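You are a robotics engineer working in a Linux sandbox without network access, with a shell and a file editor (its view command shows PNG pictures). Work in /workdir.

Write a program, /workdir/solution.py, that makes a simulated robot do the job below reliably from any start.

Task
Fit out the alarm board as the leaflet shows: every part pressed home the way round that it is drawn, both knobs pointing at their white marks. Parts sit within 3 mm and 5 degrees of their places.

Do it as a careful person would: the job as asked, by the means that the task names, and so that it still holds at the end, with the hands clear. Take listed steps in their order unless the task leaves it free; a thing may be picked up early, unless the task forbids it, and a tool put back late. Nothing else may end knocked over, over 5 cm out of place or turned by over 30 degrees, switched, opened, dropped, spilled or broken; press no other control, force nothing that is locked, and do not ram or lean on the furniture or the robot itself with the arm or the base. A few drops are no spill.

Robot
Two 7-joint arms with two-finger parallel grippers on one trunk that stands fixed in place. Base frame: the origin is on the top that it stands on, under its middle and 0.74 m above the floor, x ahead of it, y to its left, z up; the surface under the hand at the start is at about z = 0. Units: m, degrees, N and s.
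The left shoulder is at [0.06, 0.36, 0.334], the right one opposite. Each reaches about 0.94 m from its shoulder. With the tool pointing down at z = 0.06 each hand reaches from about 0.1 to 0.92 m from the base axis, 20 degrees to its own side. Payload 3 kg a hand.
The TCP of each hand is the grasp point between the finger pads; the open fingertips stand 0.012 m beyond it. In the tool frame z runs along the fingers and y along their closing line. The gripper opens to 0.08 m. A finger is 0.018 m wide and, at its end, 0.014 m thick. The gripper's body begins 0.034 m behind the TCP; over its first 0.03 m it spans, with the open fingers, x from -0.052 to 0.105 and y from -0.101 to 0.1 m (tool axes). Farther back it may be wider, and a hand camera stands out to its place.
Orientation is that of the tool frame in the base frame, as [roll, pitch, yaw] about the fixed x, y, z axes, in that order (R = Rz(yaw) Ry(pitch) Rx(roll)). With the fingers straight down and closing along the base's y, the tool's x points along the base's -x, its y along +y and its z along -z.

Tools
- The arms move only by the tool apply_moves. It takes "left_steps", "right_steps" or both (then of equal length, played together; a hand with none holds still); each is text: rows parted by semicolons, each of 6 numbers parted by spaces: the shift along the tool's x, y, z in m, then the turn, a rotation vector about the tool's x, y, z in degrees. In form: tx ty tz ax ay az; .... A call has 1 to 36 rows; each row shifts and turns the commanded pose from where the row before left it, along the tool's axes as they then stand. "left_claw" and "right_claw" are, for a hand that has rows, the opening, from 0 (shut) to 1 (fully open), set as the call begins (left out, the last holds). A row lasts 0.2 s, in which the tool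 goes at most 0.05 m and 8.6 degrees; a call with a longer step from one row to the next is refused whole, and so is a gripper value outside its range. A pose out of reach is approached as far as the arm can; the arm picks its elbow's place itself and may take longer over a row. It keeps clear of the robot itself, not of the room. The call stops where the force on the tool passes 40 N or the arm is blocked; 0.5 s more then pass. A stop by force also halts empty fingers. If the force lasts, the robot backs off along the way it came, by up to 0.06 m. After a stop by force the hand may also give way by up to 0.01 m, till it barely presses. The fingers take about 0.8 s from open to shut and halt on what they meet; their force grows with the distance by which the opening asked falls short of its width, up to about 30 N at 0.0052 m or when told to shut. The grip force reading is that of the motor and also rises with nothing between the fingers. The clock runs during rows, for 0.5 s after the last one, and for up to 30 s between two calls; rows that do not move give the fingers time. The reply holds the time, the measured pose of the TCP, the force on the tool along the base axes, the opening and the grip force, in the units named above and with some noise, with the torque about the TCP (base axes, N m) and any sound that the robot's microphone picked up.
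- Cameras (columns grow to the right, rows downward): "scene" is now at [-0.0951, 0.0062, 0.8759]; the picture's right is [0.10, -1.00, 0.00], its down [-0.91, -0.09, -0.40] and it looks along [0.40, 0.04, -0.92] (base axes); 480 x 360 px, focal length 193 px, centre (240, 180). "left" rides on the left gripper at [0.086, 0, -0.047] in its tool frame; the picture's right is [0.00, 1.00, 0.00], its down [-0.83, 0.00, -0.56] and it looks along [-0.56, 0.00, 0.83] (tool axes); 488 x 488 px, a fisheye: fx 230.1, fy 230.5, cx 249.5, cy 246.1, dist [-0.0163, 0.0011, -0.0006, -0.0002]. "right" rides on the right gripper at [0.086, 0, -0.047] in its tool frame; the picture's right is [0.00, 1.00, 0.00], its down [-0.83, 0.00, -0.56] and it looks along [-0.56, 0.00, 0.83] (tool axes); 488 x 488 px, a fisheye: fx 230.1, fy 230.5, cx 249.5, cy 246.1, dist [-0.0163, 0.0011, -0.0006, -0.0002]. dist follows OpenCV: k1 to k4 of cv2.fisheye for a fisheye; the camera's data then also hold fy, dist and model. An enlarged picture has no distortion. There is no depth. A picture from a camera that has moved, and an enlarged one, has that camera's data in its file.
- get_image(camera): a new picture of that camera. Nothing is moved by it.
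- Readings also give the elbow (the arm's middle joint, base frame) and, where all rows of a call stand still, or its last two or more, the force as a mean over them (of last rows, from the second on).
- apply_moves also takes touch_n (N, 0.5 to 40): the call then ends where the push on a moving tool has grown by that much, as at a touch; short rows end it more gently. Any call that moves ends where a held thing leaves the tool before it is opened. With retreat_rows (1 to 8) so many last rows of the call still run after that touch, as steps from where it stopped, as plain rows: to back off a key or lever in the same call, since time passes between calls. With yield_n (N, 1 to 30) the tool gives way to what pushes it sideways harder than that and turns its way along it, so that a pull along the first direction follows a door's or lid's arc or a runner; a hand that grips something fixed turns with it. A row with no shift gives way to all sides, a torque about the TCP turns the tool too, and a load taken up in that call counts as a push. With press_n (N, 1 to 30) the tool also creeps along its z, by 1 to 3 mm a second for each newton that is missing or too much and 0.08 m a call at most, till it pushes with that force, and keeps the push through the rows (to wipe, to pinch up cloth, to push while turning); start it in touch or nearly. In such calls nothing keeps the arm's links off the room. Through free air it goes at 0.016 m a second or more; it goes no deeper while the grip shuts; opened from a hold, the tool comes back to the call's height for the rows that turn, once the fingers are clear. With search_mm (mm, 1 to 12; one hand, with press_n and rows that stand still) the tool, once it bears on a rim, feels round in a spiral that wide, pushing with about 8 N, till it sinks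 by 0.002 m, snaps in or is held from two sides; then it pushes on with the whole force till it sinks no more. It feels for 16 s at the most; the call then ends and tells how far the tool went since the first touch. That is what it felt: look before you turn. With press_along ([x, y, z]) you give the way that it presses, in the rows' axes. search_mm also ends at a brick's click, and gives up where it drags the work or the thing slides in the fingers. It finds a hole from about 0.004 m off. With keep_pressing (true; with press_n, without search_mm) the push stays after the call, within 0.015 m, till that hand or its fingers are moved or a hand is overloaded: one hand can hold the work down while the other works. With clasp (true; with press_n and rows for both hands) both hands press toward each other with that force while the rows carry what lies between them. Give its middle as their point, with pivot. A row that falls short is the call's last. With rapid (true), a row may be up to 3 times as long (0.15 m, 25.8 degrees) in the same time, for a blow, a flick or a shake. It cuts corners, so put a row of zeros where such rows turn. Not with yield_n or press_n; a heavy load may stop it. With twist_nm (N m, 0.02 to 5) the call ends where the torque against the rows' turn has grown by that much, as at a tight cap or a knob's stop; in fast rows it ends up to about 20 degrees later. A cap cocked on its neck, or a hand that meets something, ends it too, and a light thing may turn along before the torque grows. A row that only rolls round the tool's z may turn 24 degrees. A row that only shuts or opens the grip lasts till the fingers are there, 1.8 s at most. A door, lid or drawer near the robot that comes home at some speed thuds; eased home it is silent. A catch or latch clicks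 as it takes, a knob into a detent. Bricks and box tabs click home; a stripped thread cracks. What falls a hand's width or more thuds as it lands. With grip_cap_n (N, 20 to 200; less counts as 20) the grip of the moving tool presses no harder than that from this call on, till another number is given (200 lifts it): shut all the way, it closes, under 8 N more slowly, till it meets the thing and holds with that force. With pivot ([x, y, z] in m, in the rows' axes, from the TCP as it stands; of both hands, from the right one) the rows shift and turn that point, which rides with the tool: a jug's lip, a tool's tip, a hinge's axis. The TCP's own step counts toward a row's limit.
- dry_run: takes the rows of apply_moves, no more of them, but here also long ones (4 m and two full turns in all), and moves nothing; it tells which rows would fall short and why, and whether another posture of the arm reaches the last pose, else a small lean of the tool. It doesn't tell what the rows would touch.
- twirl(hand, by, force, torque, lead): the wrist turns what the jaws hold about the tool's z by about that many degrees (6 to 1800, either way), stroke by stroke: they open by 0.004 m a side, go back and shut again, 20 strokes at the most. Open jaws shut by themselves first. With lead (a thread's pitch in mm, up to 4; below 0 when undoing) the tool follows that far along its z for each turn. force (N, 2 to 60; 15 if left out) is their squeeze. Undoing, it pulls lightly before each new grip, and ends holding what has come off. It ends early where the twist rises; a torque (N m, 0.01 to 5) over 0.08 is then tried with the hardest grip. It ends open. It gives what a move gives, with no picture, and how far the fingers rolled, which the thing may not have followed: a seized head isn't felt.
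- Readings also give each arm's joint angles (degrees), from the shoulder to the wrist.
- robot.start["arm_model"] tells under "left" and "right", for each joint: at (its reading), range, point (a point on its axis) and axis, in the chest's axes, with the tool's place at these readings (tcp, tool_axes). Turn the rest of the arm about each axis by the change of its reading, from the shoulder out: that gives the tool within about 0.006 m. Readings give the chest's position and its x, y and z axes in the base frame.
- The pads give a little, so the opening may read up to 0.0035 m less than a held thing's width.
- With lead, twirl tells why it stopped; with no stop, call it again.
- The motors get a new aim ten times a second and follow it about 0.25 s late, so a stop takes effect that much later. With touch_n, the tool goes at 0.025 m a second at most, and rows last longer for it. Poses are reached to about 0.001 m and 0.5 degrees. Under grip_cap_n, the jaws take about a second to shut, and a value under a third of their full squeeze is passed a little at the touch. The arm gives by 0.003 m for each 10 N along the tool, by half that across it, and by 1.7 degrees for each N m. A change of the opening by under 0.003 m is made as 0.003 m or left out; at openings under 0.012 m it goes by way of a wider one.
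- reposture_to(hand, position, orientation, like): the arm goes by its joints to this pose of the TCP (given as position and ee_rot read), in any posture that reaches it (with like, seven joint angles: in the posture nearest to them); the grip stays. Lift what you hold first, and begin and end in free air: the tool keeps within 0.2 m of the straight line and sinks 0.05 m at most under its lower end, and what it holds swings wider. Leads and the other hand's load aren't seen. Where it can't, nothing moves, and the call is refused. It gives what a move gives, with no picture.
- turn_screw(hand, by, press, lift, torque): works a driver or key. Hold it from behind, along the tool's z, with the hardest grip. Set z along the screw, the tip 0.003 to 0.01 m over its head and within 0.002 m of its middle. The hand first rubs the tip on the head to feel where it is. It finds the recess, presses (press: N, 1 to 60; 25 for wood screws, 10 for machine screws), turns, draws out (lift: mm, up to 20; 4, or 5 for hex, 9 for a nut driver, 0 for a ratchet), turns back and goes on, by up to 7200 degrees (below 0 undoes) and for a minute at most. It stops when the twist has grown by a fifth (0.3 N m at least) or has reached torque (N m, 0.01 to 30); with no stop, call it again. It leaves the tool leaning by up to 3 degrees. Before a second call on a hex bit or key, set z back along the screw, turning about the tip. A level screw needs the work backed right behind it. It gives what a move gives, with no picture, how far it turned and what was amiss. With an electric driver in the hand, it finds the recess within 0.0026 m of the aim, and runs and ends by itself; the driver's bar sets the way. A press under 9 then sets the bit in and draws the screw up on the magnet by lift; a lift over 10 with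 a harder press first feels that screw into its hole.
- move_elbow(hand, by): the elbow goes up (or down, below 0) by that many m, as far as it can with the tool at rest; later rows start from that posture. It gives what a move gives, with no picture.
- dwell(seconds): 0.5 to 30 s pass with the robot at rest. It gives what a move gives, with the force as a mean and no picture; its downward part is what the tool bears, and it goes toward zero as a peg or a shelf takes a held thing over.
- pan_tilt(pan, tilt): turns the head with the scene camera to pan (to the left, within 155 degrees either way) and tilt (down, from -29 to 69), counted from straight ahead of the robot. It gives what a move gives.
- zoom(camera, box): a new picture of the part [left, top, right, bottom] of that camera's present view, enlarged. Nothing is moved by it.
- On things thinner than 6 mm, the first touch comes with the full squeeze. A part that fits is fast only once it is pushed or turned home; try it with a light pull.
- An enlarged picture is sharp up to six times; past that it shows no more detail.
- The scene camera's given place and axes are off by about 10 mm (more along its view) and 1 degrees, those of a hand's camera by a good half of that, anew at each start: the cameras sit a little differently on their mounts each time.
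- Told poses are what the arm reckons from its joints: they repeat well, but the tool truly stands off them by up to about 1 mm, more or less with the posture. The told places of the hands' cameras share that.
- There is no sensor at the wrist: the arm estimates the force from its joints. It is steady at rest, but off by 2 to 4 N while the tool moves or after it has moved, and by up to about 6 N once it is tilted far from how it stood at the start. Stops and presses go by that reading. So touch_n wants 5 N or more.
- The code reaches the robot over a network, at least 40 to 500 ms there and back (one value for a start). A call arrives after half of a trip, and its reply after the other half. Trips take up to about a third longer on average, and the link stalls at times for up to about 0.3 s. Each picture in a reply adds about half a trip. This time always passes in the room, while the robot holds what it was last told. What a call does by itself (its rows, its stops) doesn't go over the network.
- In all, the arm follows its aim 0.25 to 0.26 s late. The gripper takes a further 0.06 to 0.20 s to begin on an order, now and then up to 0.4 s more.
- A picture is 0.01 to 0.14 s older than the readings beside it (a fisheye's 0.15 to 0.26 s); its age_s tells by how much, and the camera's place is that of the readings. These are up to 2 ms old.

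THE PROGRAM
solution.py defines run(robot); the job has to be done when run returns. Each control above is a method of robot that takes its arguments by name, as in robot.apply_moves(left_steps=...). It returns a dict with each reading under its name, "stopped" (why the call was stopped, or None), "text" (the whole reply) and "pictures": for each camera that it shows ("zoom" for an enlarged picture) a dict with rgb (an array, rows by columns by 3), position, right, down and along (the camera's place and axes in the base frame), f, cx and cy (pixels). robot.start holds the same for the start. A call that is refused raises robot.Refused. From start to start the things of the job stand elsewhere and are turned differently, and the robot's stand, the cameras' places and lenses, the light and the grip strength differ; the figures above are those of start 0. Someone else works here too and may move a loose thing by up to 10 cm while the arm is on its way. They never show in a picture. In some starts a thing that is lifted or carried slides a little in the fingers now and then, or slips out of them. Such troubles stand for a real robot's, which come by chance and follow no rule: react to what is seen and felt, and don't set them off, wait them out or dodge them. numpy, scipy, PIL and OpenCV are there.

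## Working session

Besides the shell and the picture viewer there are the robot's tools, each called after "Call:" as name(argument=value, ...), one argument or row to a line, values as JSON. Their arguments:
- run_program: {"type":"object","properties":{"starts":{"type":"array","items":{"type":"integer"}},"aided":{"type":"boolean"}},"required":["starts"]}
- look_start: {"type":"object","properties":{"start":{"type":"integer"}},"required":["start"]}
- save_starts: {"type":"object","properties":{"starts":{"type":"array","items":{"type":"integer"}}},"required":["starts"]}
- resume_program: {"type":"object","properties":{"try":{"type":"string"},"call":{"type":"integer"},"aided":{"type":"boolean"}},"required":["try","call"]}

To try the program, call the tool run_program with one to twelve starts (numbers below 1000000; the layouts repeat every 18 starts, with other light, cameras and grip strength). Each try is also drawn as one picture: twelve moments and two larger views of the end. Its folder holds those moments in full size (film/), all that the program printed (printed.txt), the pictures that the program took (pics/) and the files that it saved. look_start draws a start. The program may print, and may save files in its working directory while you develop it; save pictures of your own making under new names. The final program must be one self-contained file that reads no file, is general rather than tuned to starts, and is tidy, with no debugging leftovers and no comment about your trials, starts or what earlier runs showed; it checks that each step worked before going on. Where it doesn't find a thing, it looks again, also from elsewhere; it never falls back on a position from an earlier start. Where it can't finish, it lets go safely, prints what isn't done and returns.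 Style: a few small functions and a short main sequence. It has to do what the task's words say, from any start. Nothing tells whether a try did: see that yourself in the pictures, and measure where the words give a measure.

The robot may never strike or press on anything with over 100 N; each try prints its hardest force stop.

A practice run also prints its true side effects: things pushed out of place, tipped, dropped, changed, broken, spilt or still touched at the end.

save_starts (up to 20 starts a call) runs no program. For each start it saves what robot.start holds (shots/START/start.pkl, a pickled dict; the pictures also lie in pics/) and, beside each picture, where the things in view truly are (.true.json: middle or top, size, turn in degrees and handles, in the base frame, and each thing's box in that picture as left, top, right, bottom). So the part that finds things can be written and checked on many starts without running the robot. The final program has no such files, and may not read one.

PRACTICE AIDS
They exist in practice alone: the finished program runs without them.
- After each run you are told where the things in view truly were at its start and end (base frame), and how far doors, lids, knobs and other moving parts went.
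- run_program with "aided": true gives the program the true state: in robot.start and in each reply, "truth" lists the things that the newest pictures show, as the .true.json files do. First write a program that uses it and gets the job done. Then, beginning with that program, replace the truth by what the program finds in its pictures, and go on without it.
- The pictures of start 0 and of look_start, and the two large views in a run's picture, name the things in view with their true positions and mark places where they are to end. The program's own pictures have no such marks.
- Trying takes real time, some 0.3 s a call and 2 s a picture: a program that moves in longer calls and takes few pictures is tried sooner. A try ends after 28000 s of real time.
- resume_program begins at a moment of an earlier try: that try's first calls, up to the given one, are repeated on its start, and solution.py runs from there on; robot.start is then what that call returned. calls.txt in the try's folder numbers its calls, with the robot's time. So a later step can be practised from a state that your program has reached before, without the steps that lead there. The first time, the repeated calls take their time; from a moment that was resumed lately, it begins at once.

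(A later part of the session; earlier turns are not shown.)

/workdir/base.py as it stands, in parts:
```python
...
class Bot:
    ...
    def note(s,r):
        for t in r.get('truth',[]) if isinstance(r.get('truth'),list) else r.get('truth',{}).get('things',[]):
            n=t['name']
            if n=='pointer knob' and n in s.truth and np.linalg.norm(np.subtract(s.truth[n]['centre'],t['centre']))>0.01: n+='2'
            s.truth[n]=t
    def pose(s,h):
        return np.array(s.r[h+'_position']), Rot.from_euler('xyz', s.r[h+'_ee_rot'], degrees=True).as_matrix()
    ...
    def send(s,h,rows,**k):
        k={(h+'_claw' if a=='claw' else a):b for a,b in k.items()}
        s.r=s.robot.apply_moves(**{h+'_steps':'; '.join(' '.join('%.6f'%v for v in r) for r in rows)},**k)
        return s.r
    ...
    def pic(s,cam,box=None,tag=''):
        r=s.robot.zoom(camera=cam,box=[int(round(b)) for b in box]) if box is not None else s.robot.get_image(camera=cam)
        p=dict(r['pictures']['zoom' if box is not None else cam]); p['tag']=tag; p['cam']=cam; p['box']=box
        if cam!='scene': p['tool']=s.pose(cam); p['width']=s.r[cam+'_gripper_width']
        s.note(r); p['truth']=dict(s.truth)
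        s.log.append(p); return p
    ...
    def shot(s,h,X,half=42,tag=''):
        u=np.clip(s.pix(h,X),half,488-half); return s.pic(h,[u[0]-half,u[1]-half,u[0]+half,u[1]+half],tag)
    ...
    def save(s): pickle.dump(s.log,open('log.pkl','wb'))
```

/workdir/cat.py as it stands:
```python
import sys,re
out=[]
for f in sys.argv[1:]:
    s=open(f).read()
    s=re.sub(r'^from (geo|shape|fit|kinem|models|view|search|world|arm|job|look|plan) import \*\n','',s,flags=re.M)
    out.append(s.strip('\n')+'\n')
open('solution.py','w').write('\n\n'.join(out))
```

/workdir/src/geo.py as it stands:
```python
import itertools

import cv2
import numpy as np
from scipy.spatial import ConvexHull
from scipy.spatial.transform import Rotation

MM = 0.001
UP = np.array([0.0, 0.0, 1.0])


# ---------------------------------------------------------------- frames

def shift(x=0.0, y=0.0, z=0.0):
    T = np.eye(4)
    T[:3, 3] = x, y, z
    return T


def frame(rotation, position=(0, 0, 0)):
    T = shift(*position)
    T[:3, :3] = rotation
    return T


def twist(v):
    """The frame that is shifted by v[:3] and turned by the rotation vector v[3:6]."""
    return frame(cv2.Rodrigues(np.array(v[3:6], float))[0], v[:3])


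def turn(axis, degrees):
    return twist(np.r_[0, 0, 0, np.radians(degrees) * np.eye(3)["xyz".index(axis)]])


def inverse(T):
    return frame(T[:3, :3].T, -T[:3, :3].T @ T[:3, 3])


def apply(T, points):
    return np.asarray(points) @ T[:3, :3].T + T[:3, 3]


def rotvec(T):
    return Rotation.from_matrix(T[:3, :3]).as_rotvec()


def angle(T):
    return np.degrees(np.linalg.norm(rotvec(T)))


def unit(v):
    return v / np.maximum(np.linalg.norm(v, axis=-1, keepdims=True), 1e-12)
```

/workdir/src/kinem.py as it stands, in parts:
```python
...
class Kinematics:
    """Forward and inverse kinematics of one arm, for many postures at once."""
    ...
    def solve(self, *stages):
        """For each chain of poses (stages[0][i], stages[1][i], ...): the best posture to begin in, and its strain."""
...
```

View /workdir/tmp/a.png

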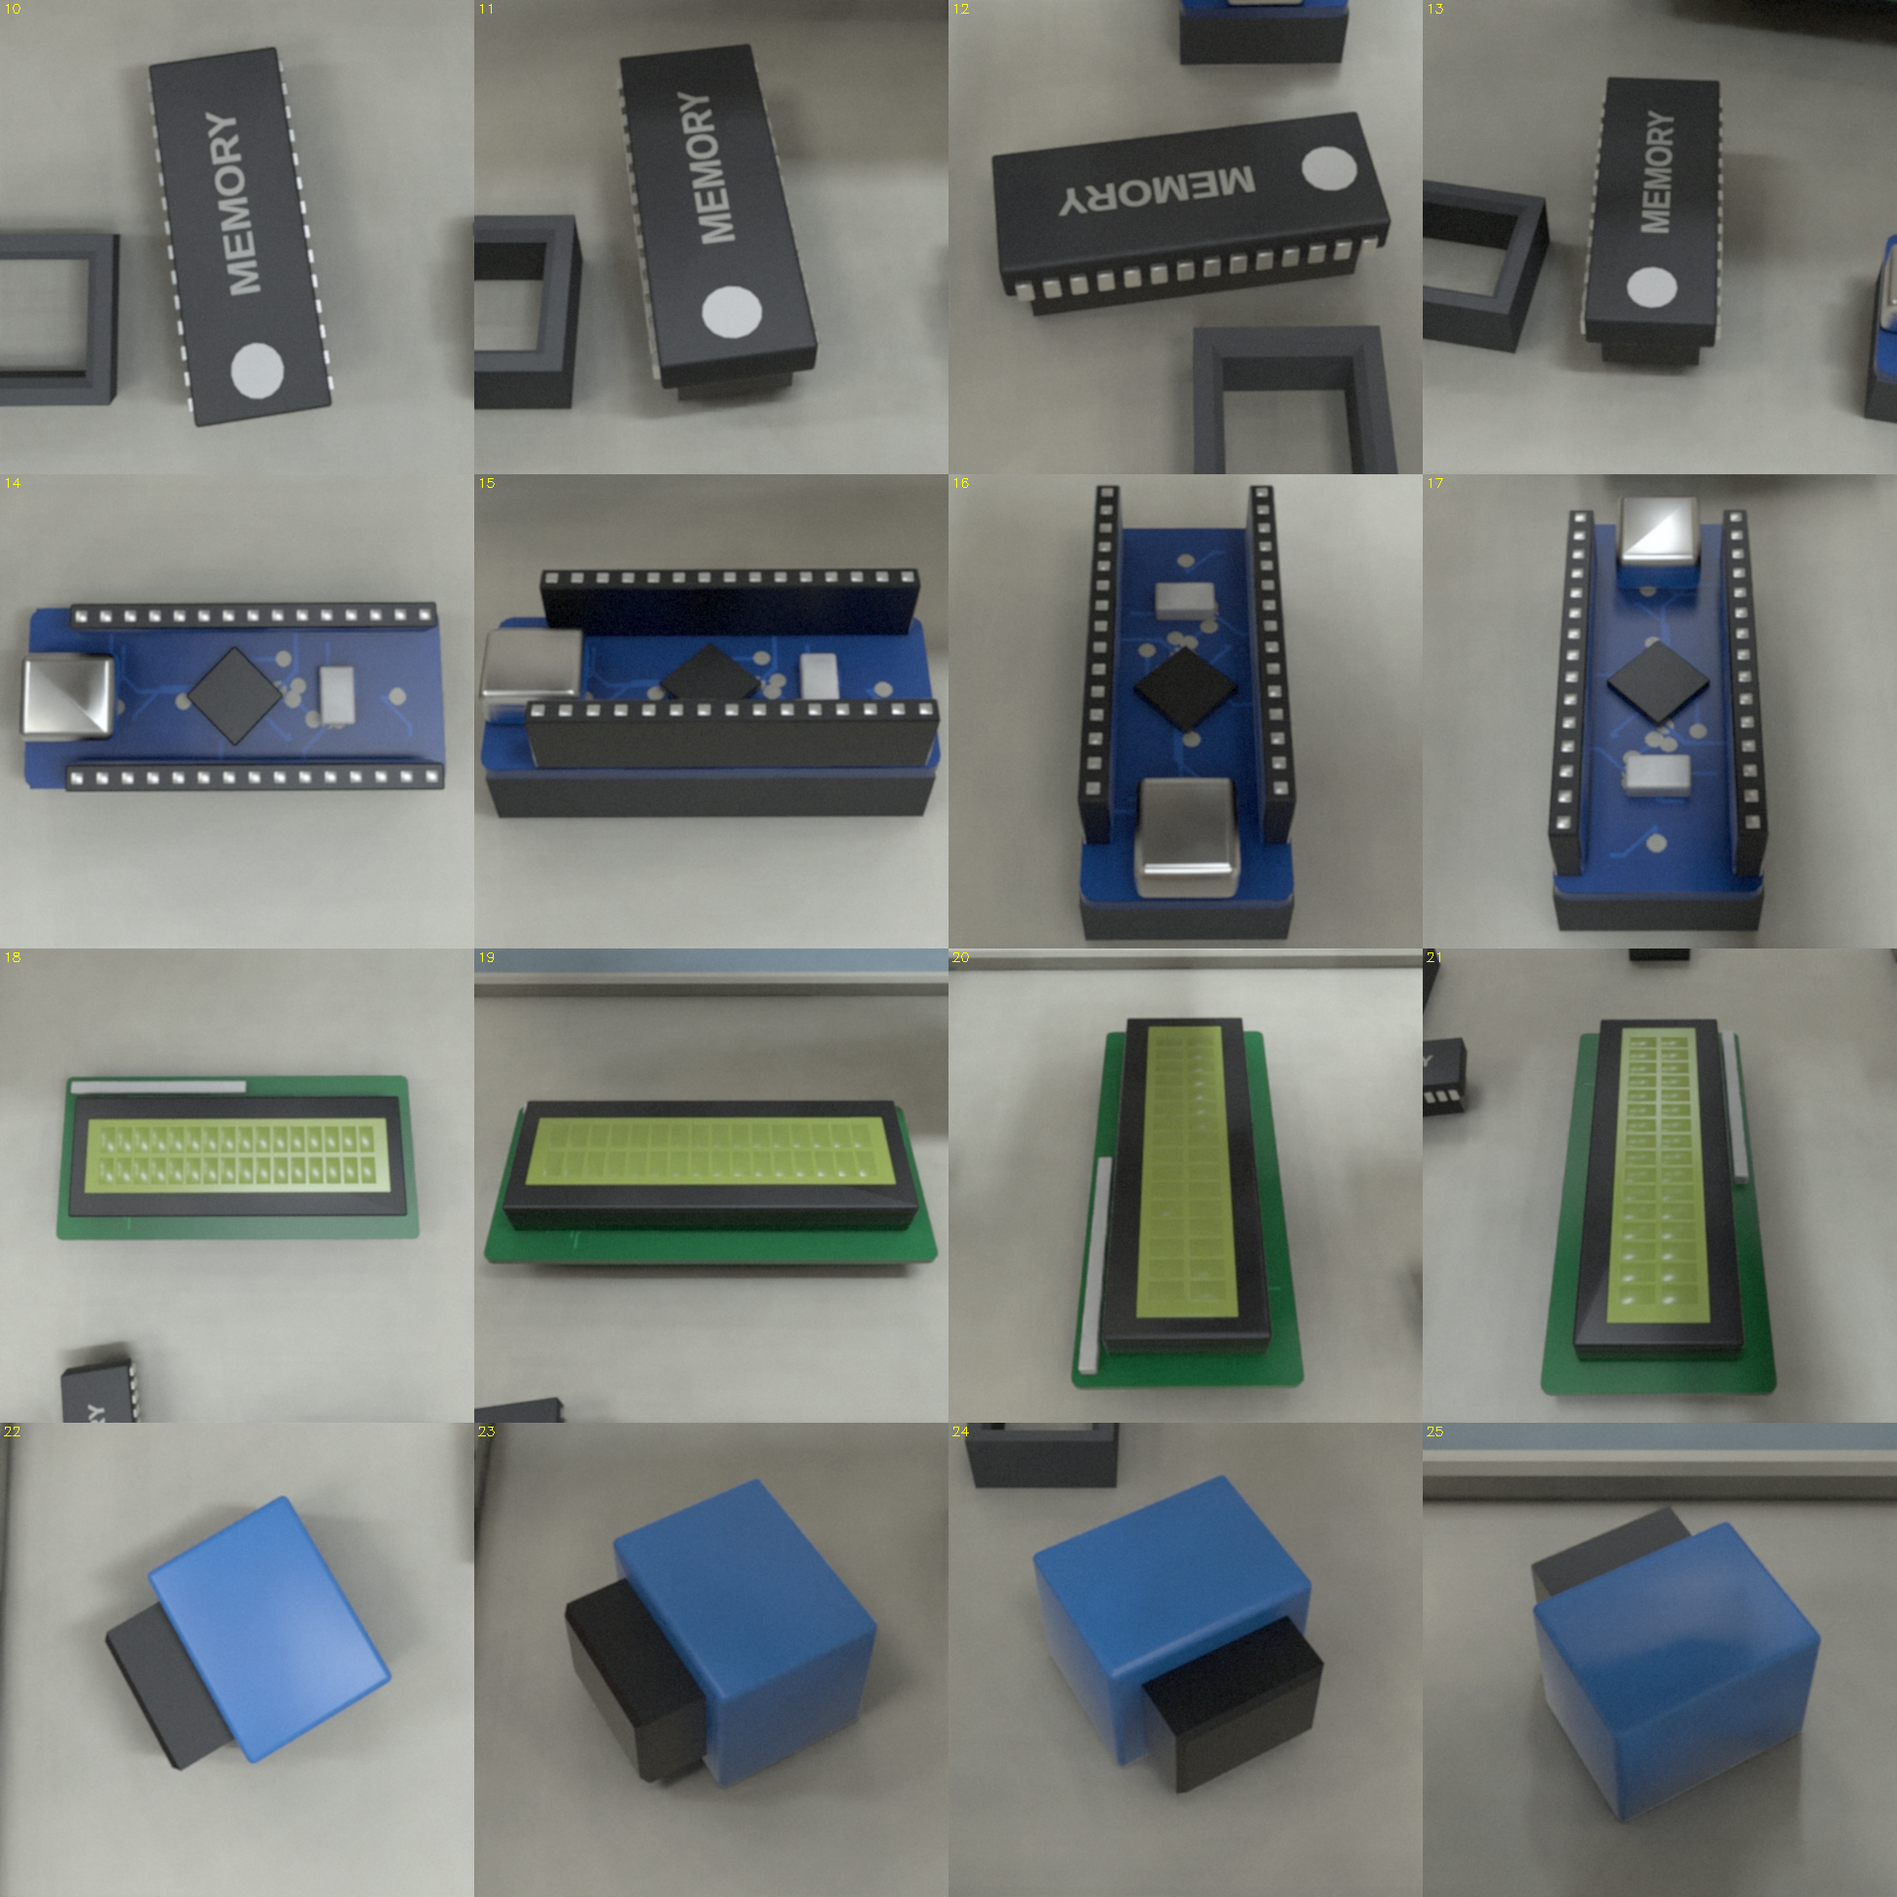

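View /workdir/tmp/b.png

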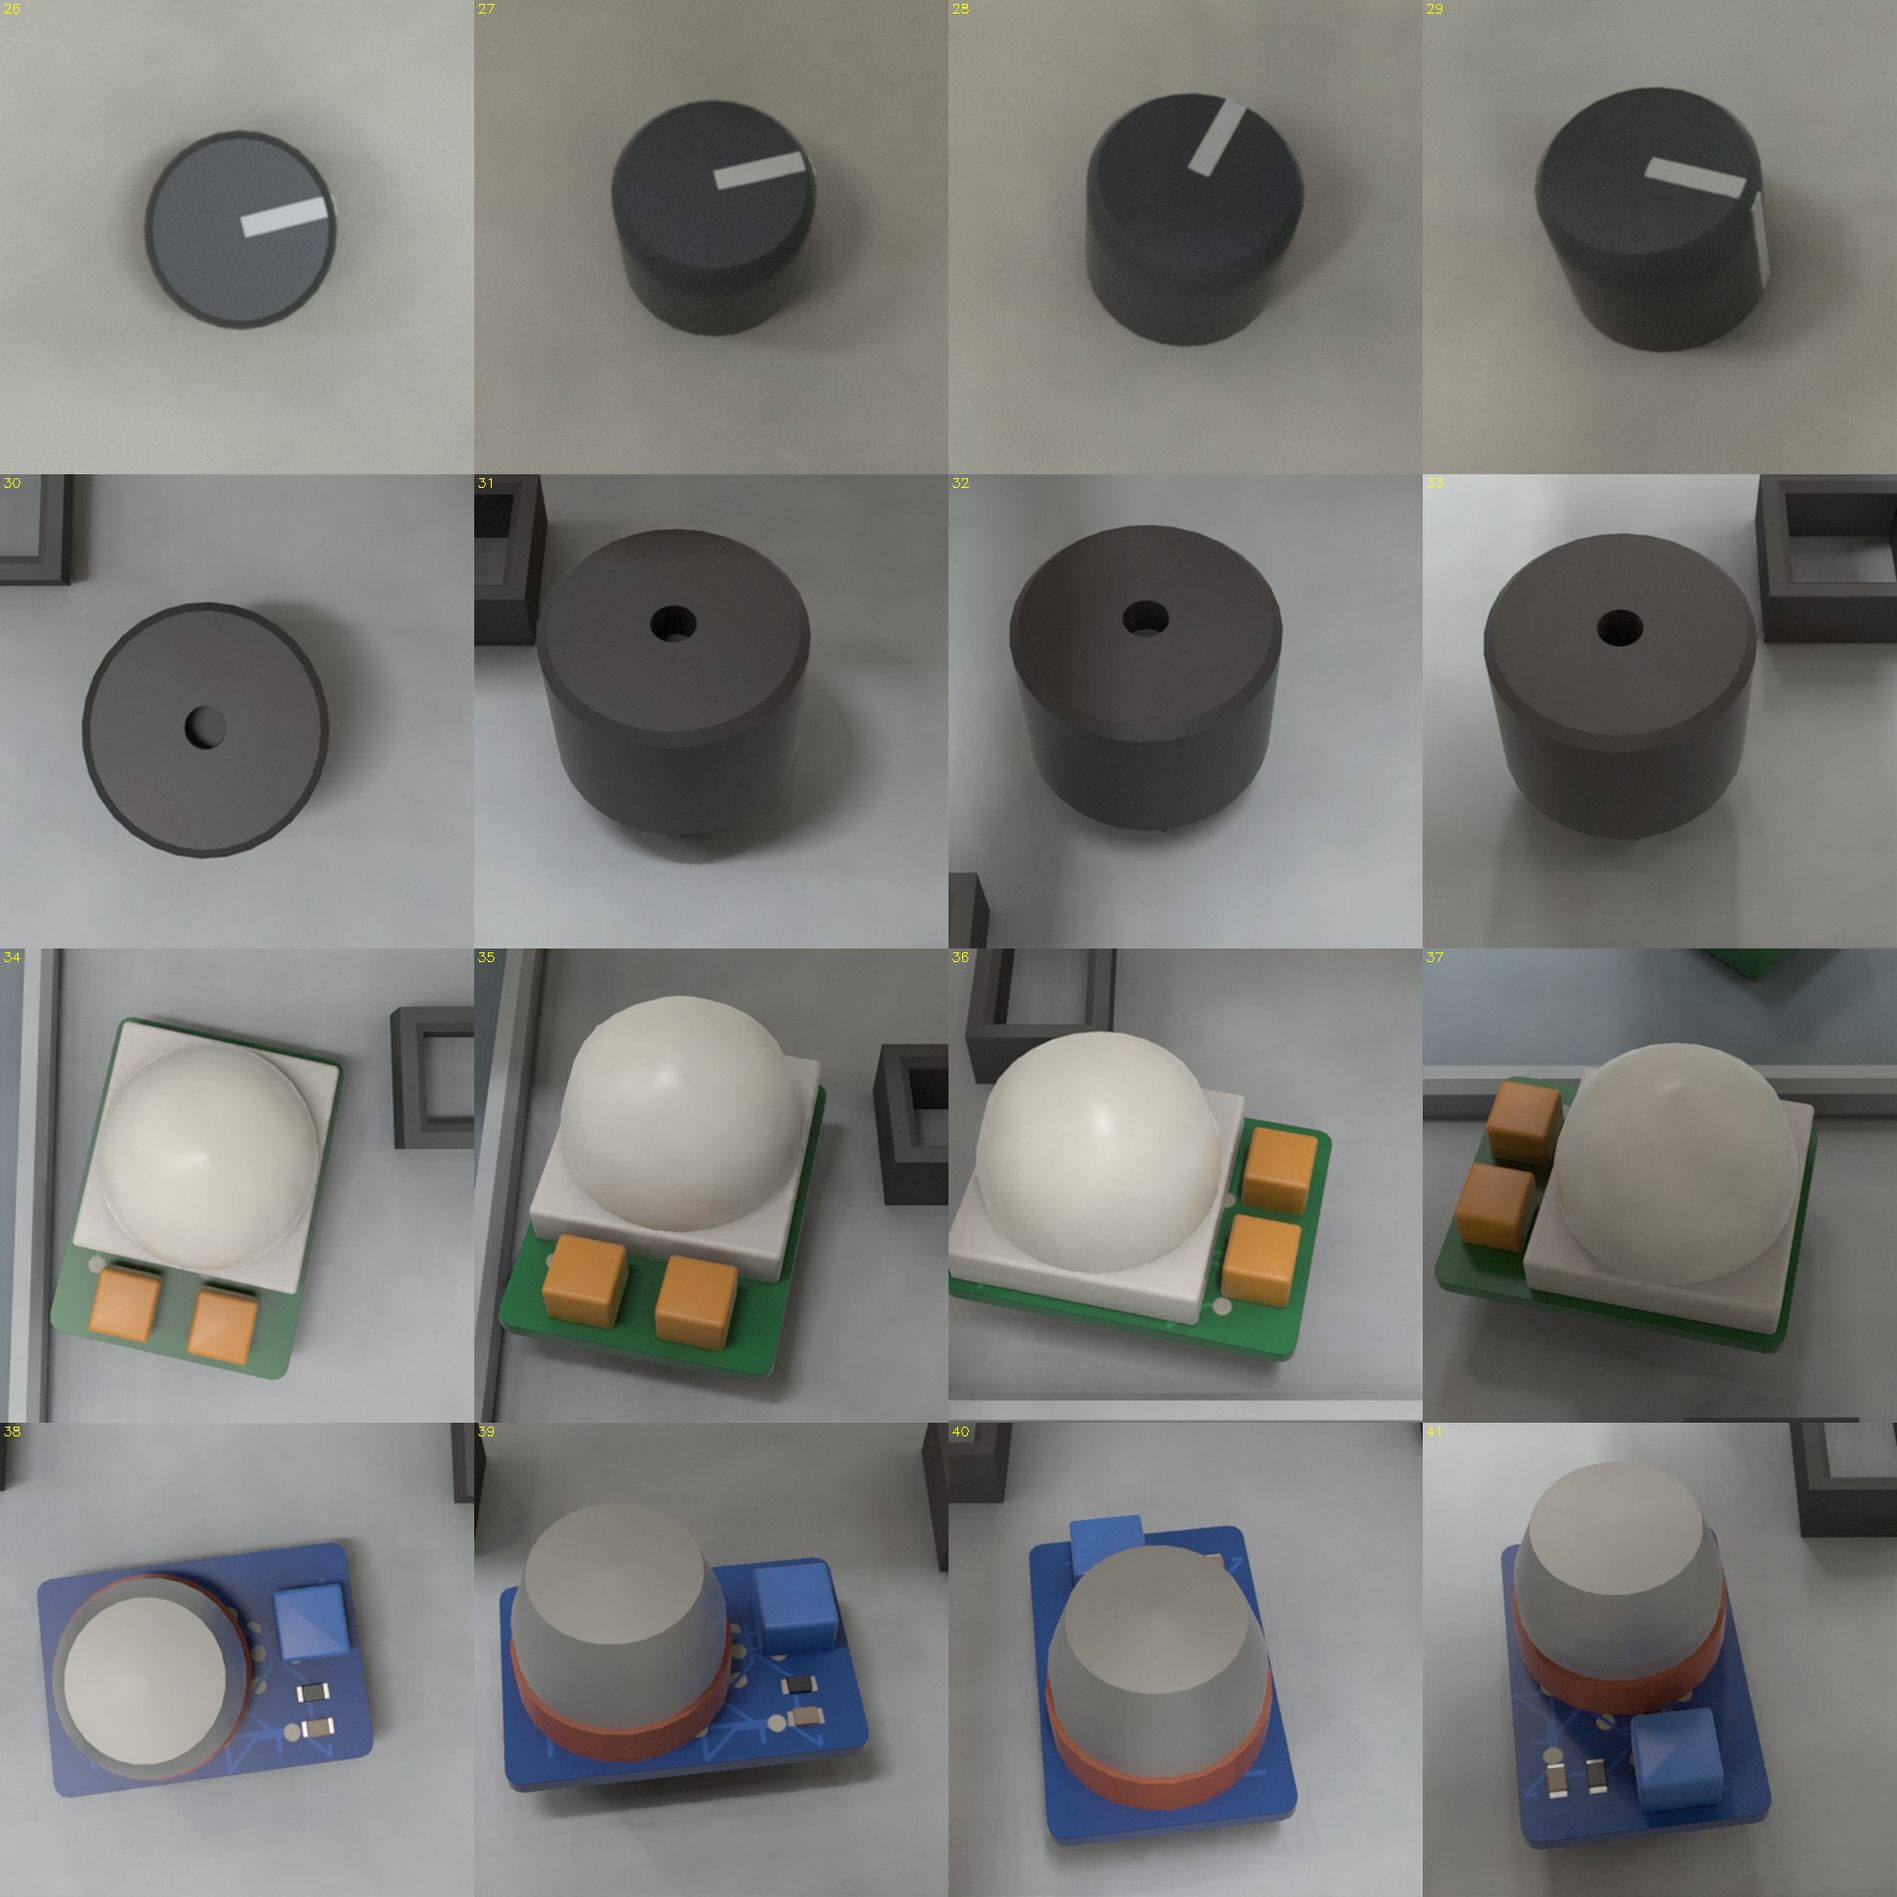

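View /workdir/tmp/c.png

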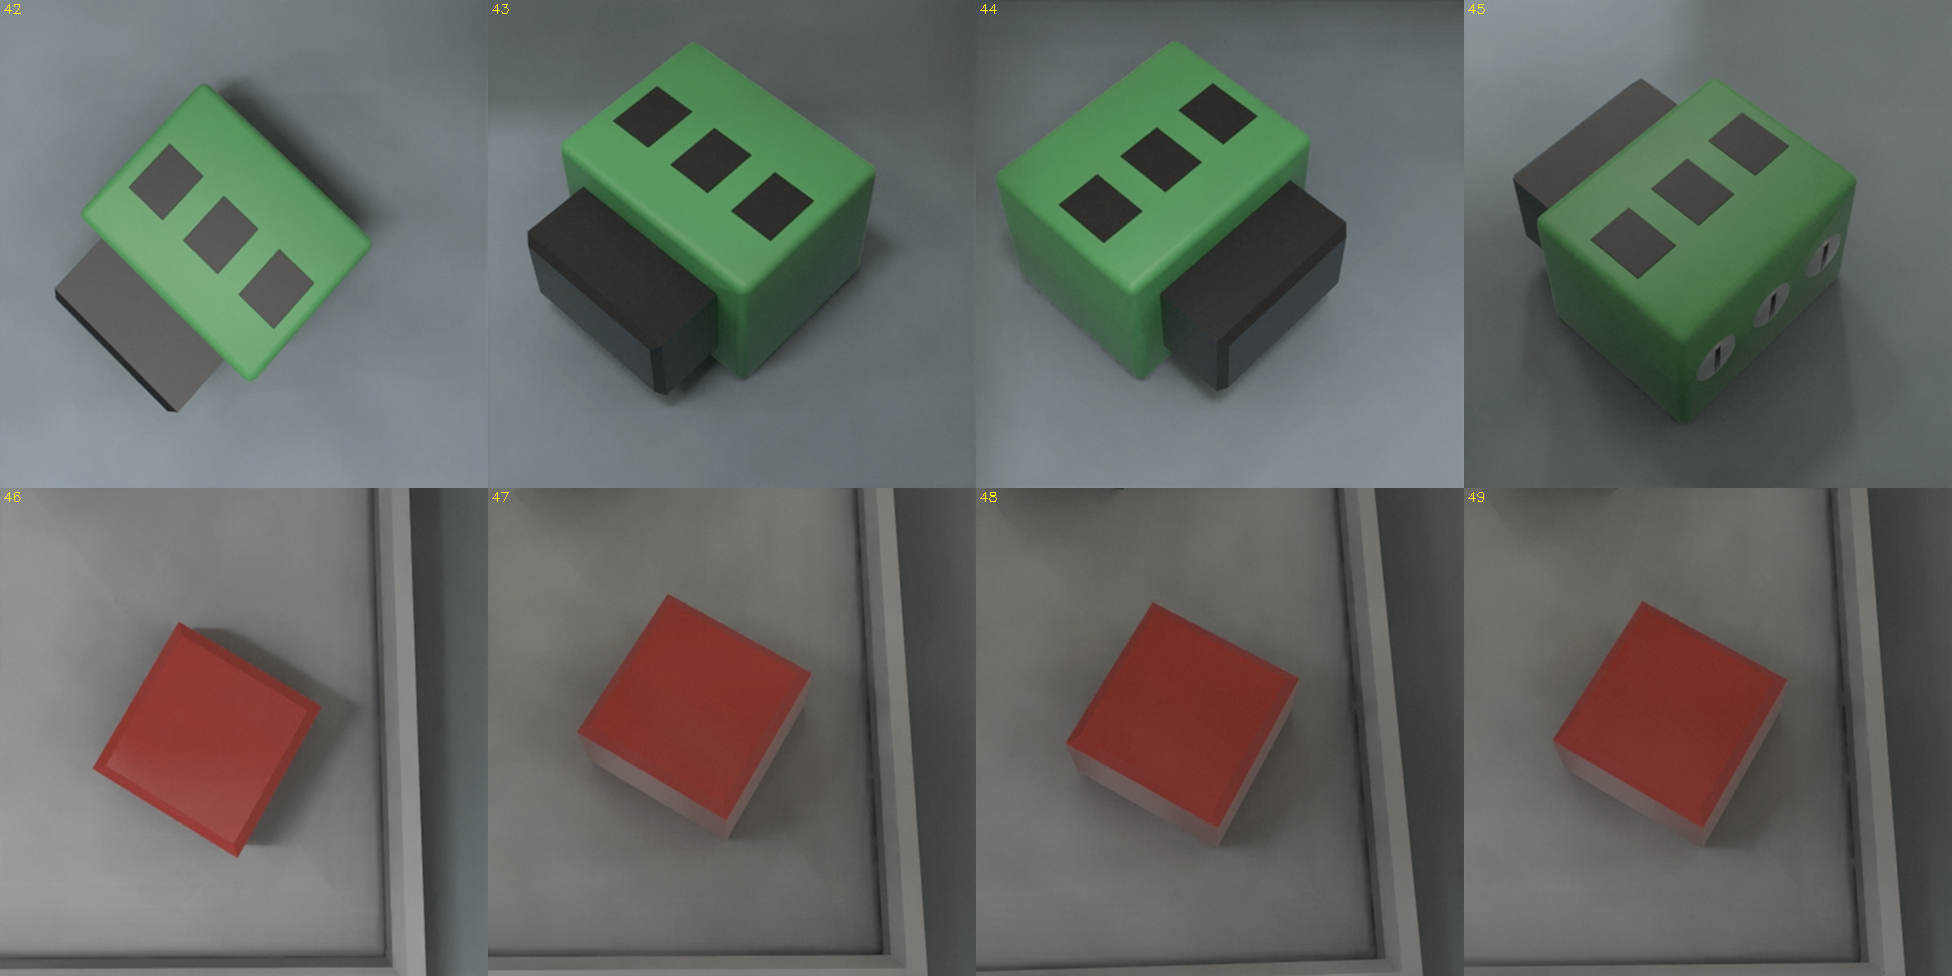

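```bash
cd /workdir
cat > exp2.py <<'E'
DOWN=turn('y',180)
def run(robot):
    b=Bot(robot)
    try: main(b,robot)
    finally: b.save()
def main(b,robot):
    K={h:Kinematics(robot.start,h) for h in ('left','right')}
    def rp(h,T,*later):
        q,s=K[h].solve([T],*[[l] for l in later])
        if not np.isfinite(s[0]): print('no ik',h,T[:3,3]); return False
        b.r=robot.reposture_to(hand=h,position=T[:3,3].tolist(),orientation=Rotation.from_matrix(T[:3,:3]).as_euler('xyz',degrees=True).tolist(),like=np.degrees(q[0]).tolist())
        return True
    def go(h,T,**k): return b.go(h,T[:3,3],T[:3,:3],**k)
    def rep(h,tag,T):
        r=b.r; p,R=b.pose(h); e=inverse(T)@frame(R,p)
        print(tag,'t',r['clock'],'d',(e[:3,3]*1e3).round(1),np.degrees(rotvec(e)).round(1),'F',r[h+'_contact_force'],'w',r[h+'_gripper_width'],r[h+'_grip_force'],'|',r['text'][:r['text'].find('clock')].strip(),'|',r['text'][r['text'].find('head pan'):].split('\n',1)[1:], [k for k in r if k not in robot.start])
    for h in K:
        p,R=b.pose(h); b.go(h,[p[0]-0.03,p[1],0.37],R)
    park={h:shift(0.42,0.42*s,0.33)@DOWN for h,s in (('left',1),('right',-1))}
    for h in K: rp(h,park[h])
    b.r=robot.pan_tilt(pan=0,tilt=62)
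    b.pic('scene',[120,80,360,260],'scene')
    T=dict(b.truth); B=shift(0.2705,0.0225,0)@turn('z',15.6)
    for name,h,xy,tip,wid,offs in (('memory chip','left',(-12,-2),7.5,14,[(3,0),(0,3),(0,2),(0,1)]),('controller module','left',(-68,-2),7.5,19,[(0,2)]),('round siren','right',(74,-2),9,23,[]),('display module','left',(-52,44),5.5,36,[]),
         ('smoke sensor','right',(74,46),5.5,22,[]),('motion sensor','right',(24,46),5.5,25,[]),('pointer knob','left',(-78,-46),4,20,[(0,2)]),('red key top','right',(-6,-46),2,16,[(0,2)])):
        if name not in T: name=[n for n in T if n.startswith(name[:5])][0]
        t=T[name]; print('=====',name,t['centre'],t['yaw'])
        P=shift(*t['centre'][:2],t['foot_top_z'][0])@turn('z',t['yaw'])
        zs=0.015+(0.0075 if 'knob' in name else 0.005 if 'key' in name else 0)
        S=B@shift(xy[0]*MM,xy[1]*MM,zs)
        Gs=[turn('z',a)@shift(0,0,(tip+12)*MM)@DOWN for a in ((0,180) if 'knob' not in name and 'key' not in name else (0,90,180,270))]
        c=np.maximum(K[h].solve([P@G for G in Gs])[1],K[h].solve([S@G for G in Gs])[1]); G=Gs[c.argmin()]; print(c)
        rp(h,shift(0,0,0.08)@P@G,P@G); go(h,shift(0,0,0.02)@P@G,claw=(wid+10)/80); go(h,P@G,touch_n=8); rep(h,'at',P@G)
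        b.send(h,[[0]*6],claw=0); rep(h,'grip',P@G)
        go(h,shift(0,0,0.08)@P@G); rep(h,'lift',P@G)
        b.shot(h,b.pose(h)[0],65,'own '+name)
        rp(h,shift(0,0,0.07)@S@G,S@G)
        for o in offs+[(0,0)]:
            A=S@shift(o[0]*MM,o[1]*MM,0)@G
            go(h,shift(0,0,0.013)@A)
            if o==(0,0): b.shot(h,b.pose(h)[0],65,'hover '+name)
            go(h,shift(0,0,-0.003)@A,touch_n=6,ds=0.0015,still=0); rep(h,'touch %s'%(o,),S@G)
            if o!=(0,0): b.send(h,[[0,0,-0.012,0,0,0],[0]*6]); rep(h,'  up',S@G)
        for n in (10,20,30):
            b.send(h,[[0]*6]*8,press_n=n); rep(h,'press %d'%n,S@G)
        b.shot(h,b.pose(h)[0],65,'pressed '+name)
        b.send(h,[[0]*6],claw=(wid+8)/80); rep(h,'open',S@G)
        go(h,shift(0,0,0.08)@S@G); b.shot(h,S[:3,3],65,'after '+name); print(b.truth[name])
        rp(h,park[h])
E
python3 cat.py src/geo.py src/kinem.py base.py exp2.py
```

```text
(no output)
```

Call:
run_program(
  starts=[0],
  aided=true,
)

```text
start 0: the program ran to its end; ended at 290 s after 167 calls; force stops 0; side effects: pressed on wallx- with the arm or base; picture: runs/010_start0/film.png
truly, at the start (base frame, m): alarm board middle [0.271, 0.023, 0.016], turned 16.0 degrees; memory chip middle [0.337, 0.282, 0.011], turned 8.0 degrees; controller module middle [0.328, 0.233, 0.014], turned -90.0 degrees; blue relay middle [0.31, 0.364, 0.014], turned 30.0 degrees; round siren middle [0.325, -0.199, 0.017], turned -35.0 degrees; display module middle [0.398, 0.256, 0.014], turned -90.0 degrees; motion sensor middle [0.406, -0.139, 0.019], turned 168.0 degrees; smoke sensor middle [0.392, -0.21, 0.017], turned -82.0 degrees; green terminal block middle [0.42, -0.081, 0.008], turned 137.0 degrees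; pointer knob middle [0.244, 0.283, 0.013], turned -166.0 degrees; pointer knob middle [0.21, 0.234, 0.013], turned 105.0 degrees; alarm leaflet middle [0.607, 0.057, 0.133], turned -93.0 degrees; beige parts tray middle [0.328, 0.285, 0.007], turned -90.0 degrees; grey parts tray middle [0.349, -0.229, 0.007], turned -90.0 degrees; orange t-shirt middle [0.375, 0.566, 0.007], its own corners (two of the hem, then the upper outer ends) [[0.237, 0.434, 0.011], [0.512, 0.433, 0.011], [0.422, 0.542, 0.005], [0.328, 0.544, 0.005]], the middle of its top edge [0.375, 0.455, 0.006], 44% lying open
truly, at the end (base frame, m): alarm board middle [0.27, 0.022, 0.016], turned 15.0 degrees; memory chip middle [0.336, 0.283, 0.011], turned 8.0 degrees; controller module middle [0.204, 0.003, 0.023], turned 15.0 degrees; blue relay middle [0.309, 0.365, 0.014], turned 30.0 degrees; round siren middle [0.342, 0.04, 0.027], turned 16.0 degrees; display module middle [0.208, 0.051, 0.023], turned 16.0 degrees; motion sensor middle [0.281, 0.073, 0.029], turned 15.0 degrees; smoke sensor middle [0.329, 0.086, 0.027], turned 16.0 degrees; green terminal block middle [0.42, -0.081, 0.008], turned 137.0 degrees; pointer knob middle [0.243, 0.284, 0.013], turned -166.0 degrees; pointer knob middle [0.209, 0.234, 0.013], turned 105.0 degrees; red key top middle [0.234, -0.319, 0.011], turned -30.0 degrees; yellow key top middle [0.246, -0.274, 0.011], turned -6.0 degrees; green key top middle [0.273, -0.307, 0.011], turned -105.0 degrees; yellow duster middle [0.328, -0.493, 0.016], its own corners [[0.414, -0.452, 0.001], [0.434, -0.532, 0.013], [0.223, -0.504, 0.001], [0.283, -0.422, 0.002]], 30% lying open; orange t-shirt middle [0.375, 0.566, 0.007], its own corners (two of the hem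, then the upper outer ends) [[0.237, 0.434, 0.011], [0.512, 0.433, 0.011], [0.422, 0.542, 0.005], [0.328, 0.544, 0.005]], the middle of its top edge [0.375, 0.455, 0.006], 44% lying open
 now lies on the row's line, as far along as the tool got"] ["right joints allow a turn about the tool's z of", 'hardest press of base, trunk or arm so far', 'stops so far', 'stopped in row 9 (right hand)']
  up t 272.2 d [ -1.4  -0.5 -15.6] [-0.2 -0.2 -0. ] F [0.3, 0.6, 2.1] w 0.0 23.1 |  | ['hardest press of base, trunk or arm so far: 570 N\nstops so far: 3'] ["right joints allow a turn about the tool's z of", 'hardest press of base, trunk or arm so far', 'stops so far']
STOP stopped in row 9 (right hand): the force on the tool changed by as much as was asked; the commanded pose now lies on the row's line, as far along as the tool got
touch (0, 0) t 276.1 d [-0.7  0.1 -3.3] [0.2 0.  0. ] F [1.3, 1.8, 1.9] w 0.0 23.0 |  | ["hardest press of base, trunk or arm so far: 570 N\nstops so far: 3\nstopped in row 9 (right hand): the force on the tool changed by as much as was asked; the commanded pose now lies on the row's line, as far along as the tool got"] ["right joints allow a turn about the tool's z of", 'hardest press of base, trunk or arm so far', 'stops so far', 'stopped in row 9 (right hand)']
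press 10 t 278.4 d [-0.7  0.1 -3.3] [0.2 0.  0. ] F [-0.1, -0.9, 10.6] w 0.0 22.7 |  | ['hardest press of base, trunk or arm so far: 570 N\nstops so far: 3'] ['left_mean force', 'right_mean force', "right joints allow a turn about the tool's z of", 'hardest press of base, trunk or arm so far', 'stops so far']
press 20 t 280.7 d [-0.7  0.1 -3.3] [0.2 0.  0. ] F [-1.8, -3.5, 19.5] w 0.0 22.8 |  | ['hardest press of base, trunk or arm so far: 570 N\nstops so far: 3'] ['left_mean force', 'right_mean force', "right joints allow a turn about the tool's z of", 'hardest press of base, trunk or arm so far', 'stops so far']
press 30 t 282.9 d [-0.7  0.1 -3.3] [ 0.3  0.  -0. ] F [-3.8, -6.6, 30.6] w 0.0 23.8 |  | ['hardest press of base, trunk or arm so far: 570 N\nstops so far: 3'] ['left_mean force', 'right_mean force', "right joints allow a turn about the tool's z of", 'hardest press of base, trunk or arm so far', 'stops so far']
open t 285.4 d [-0.8  0.1 -3.2] [0.2 0.  0. ] F [0.2, 1.4, 0.5] w 0.0239 0.1 |  | ['hardest press of base, trunk or arm so far: 570 N\nstops so far: 3'] ['left_mean force', 'right_mean force', "right joints allow a turn about the tool's z of", 'hardest press of base, trunk or arm so far', 'stops so far']
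{'name': 'red key top', 'centre': [0.234, -0.319, 0.011], 'size': [0.016, 0.016, 0.012], 'yaw': -30.0, 'tilt': 0, 'foot_top_z': [0.005, 0.017]}
```

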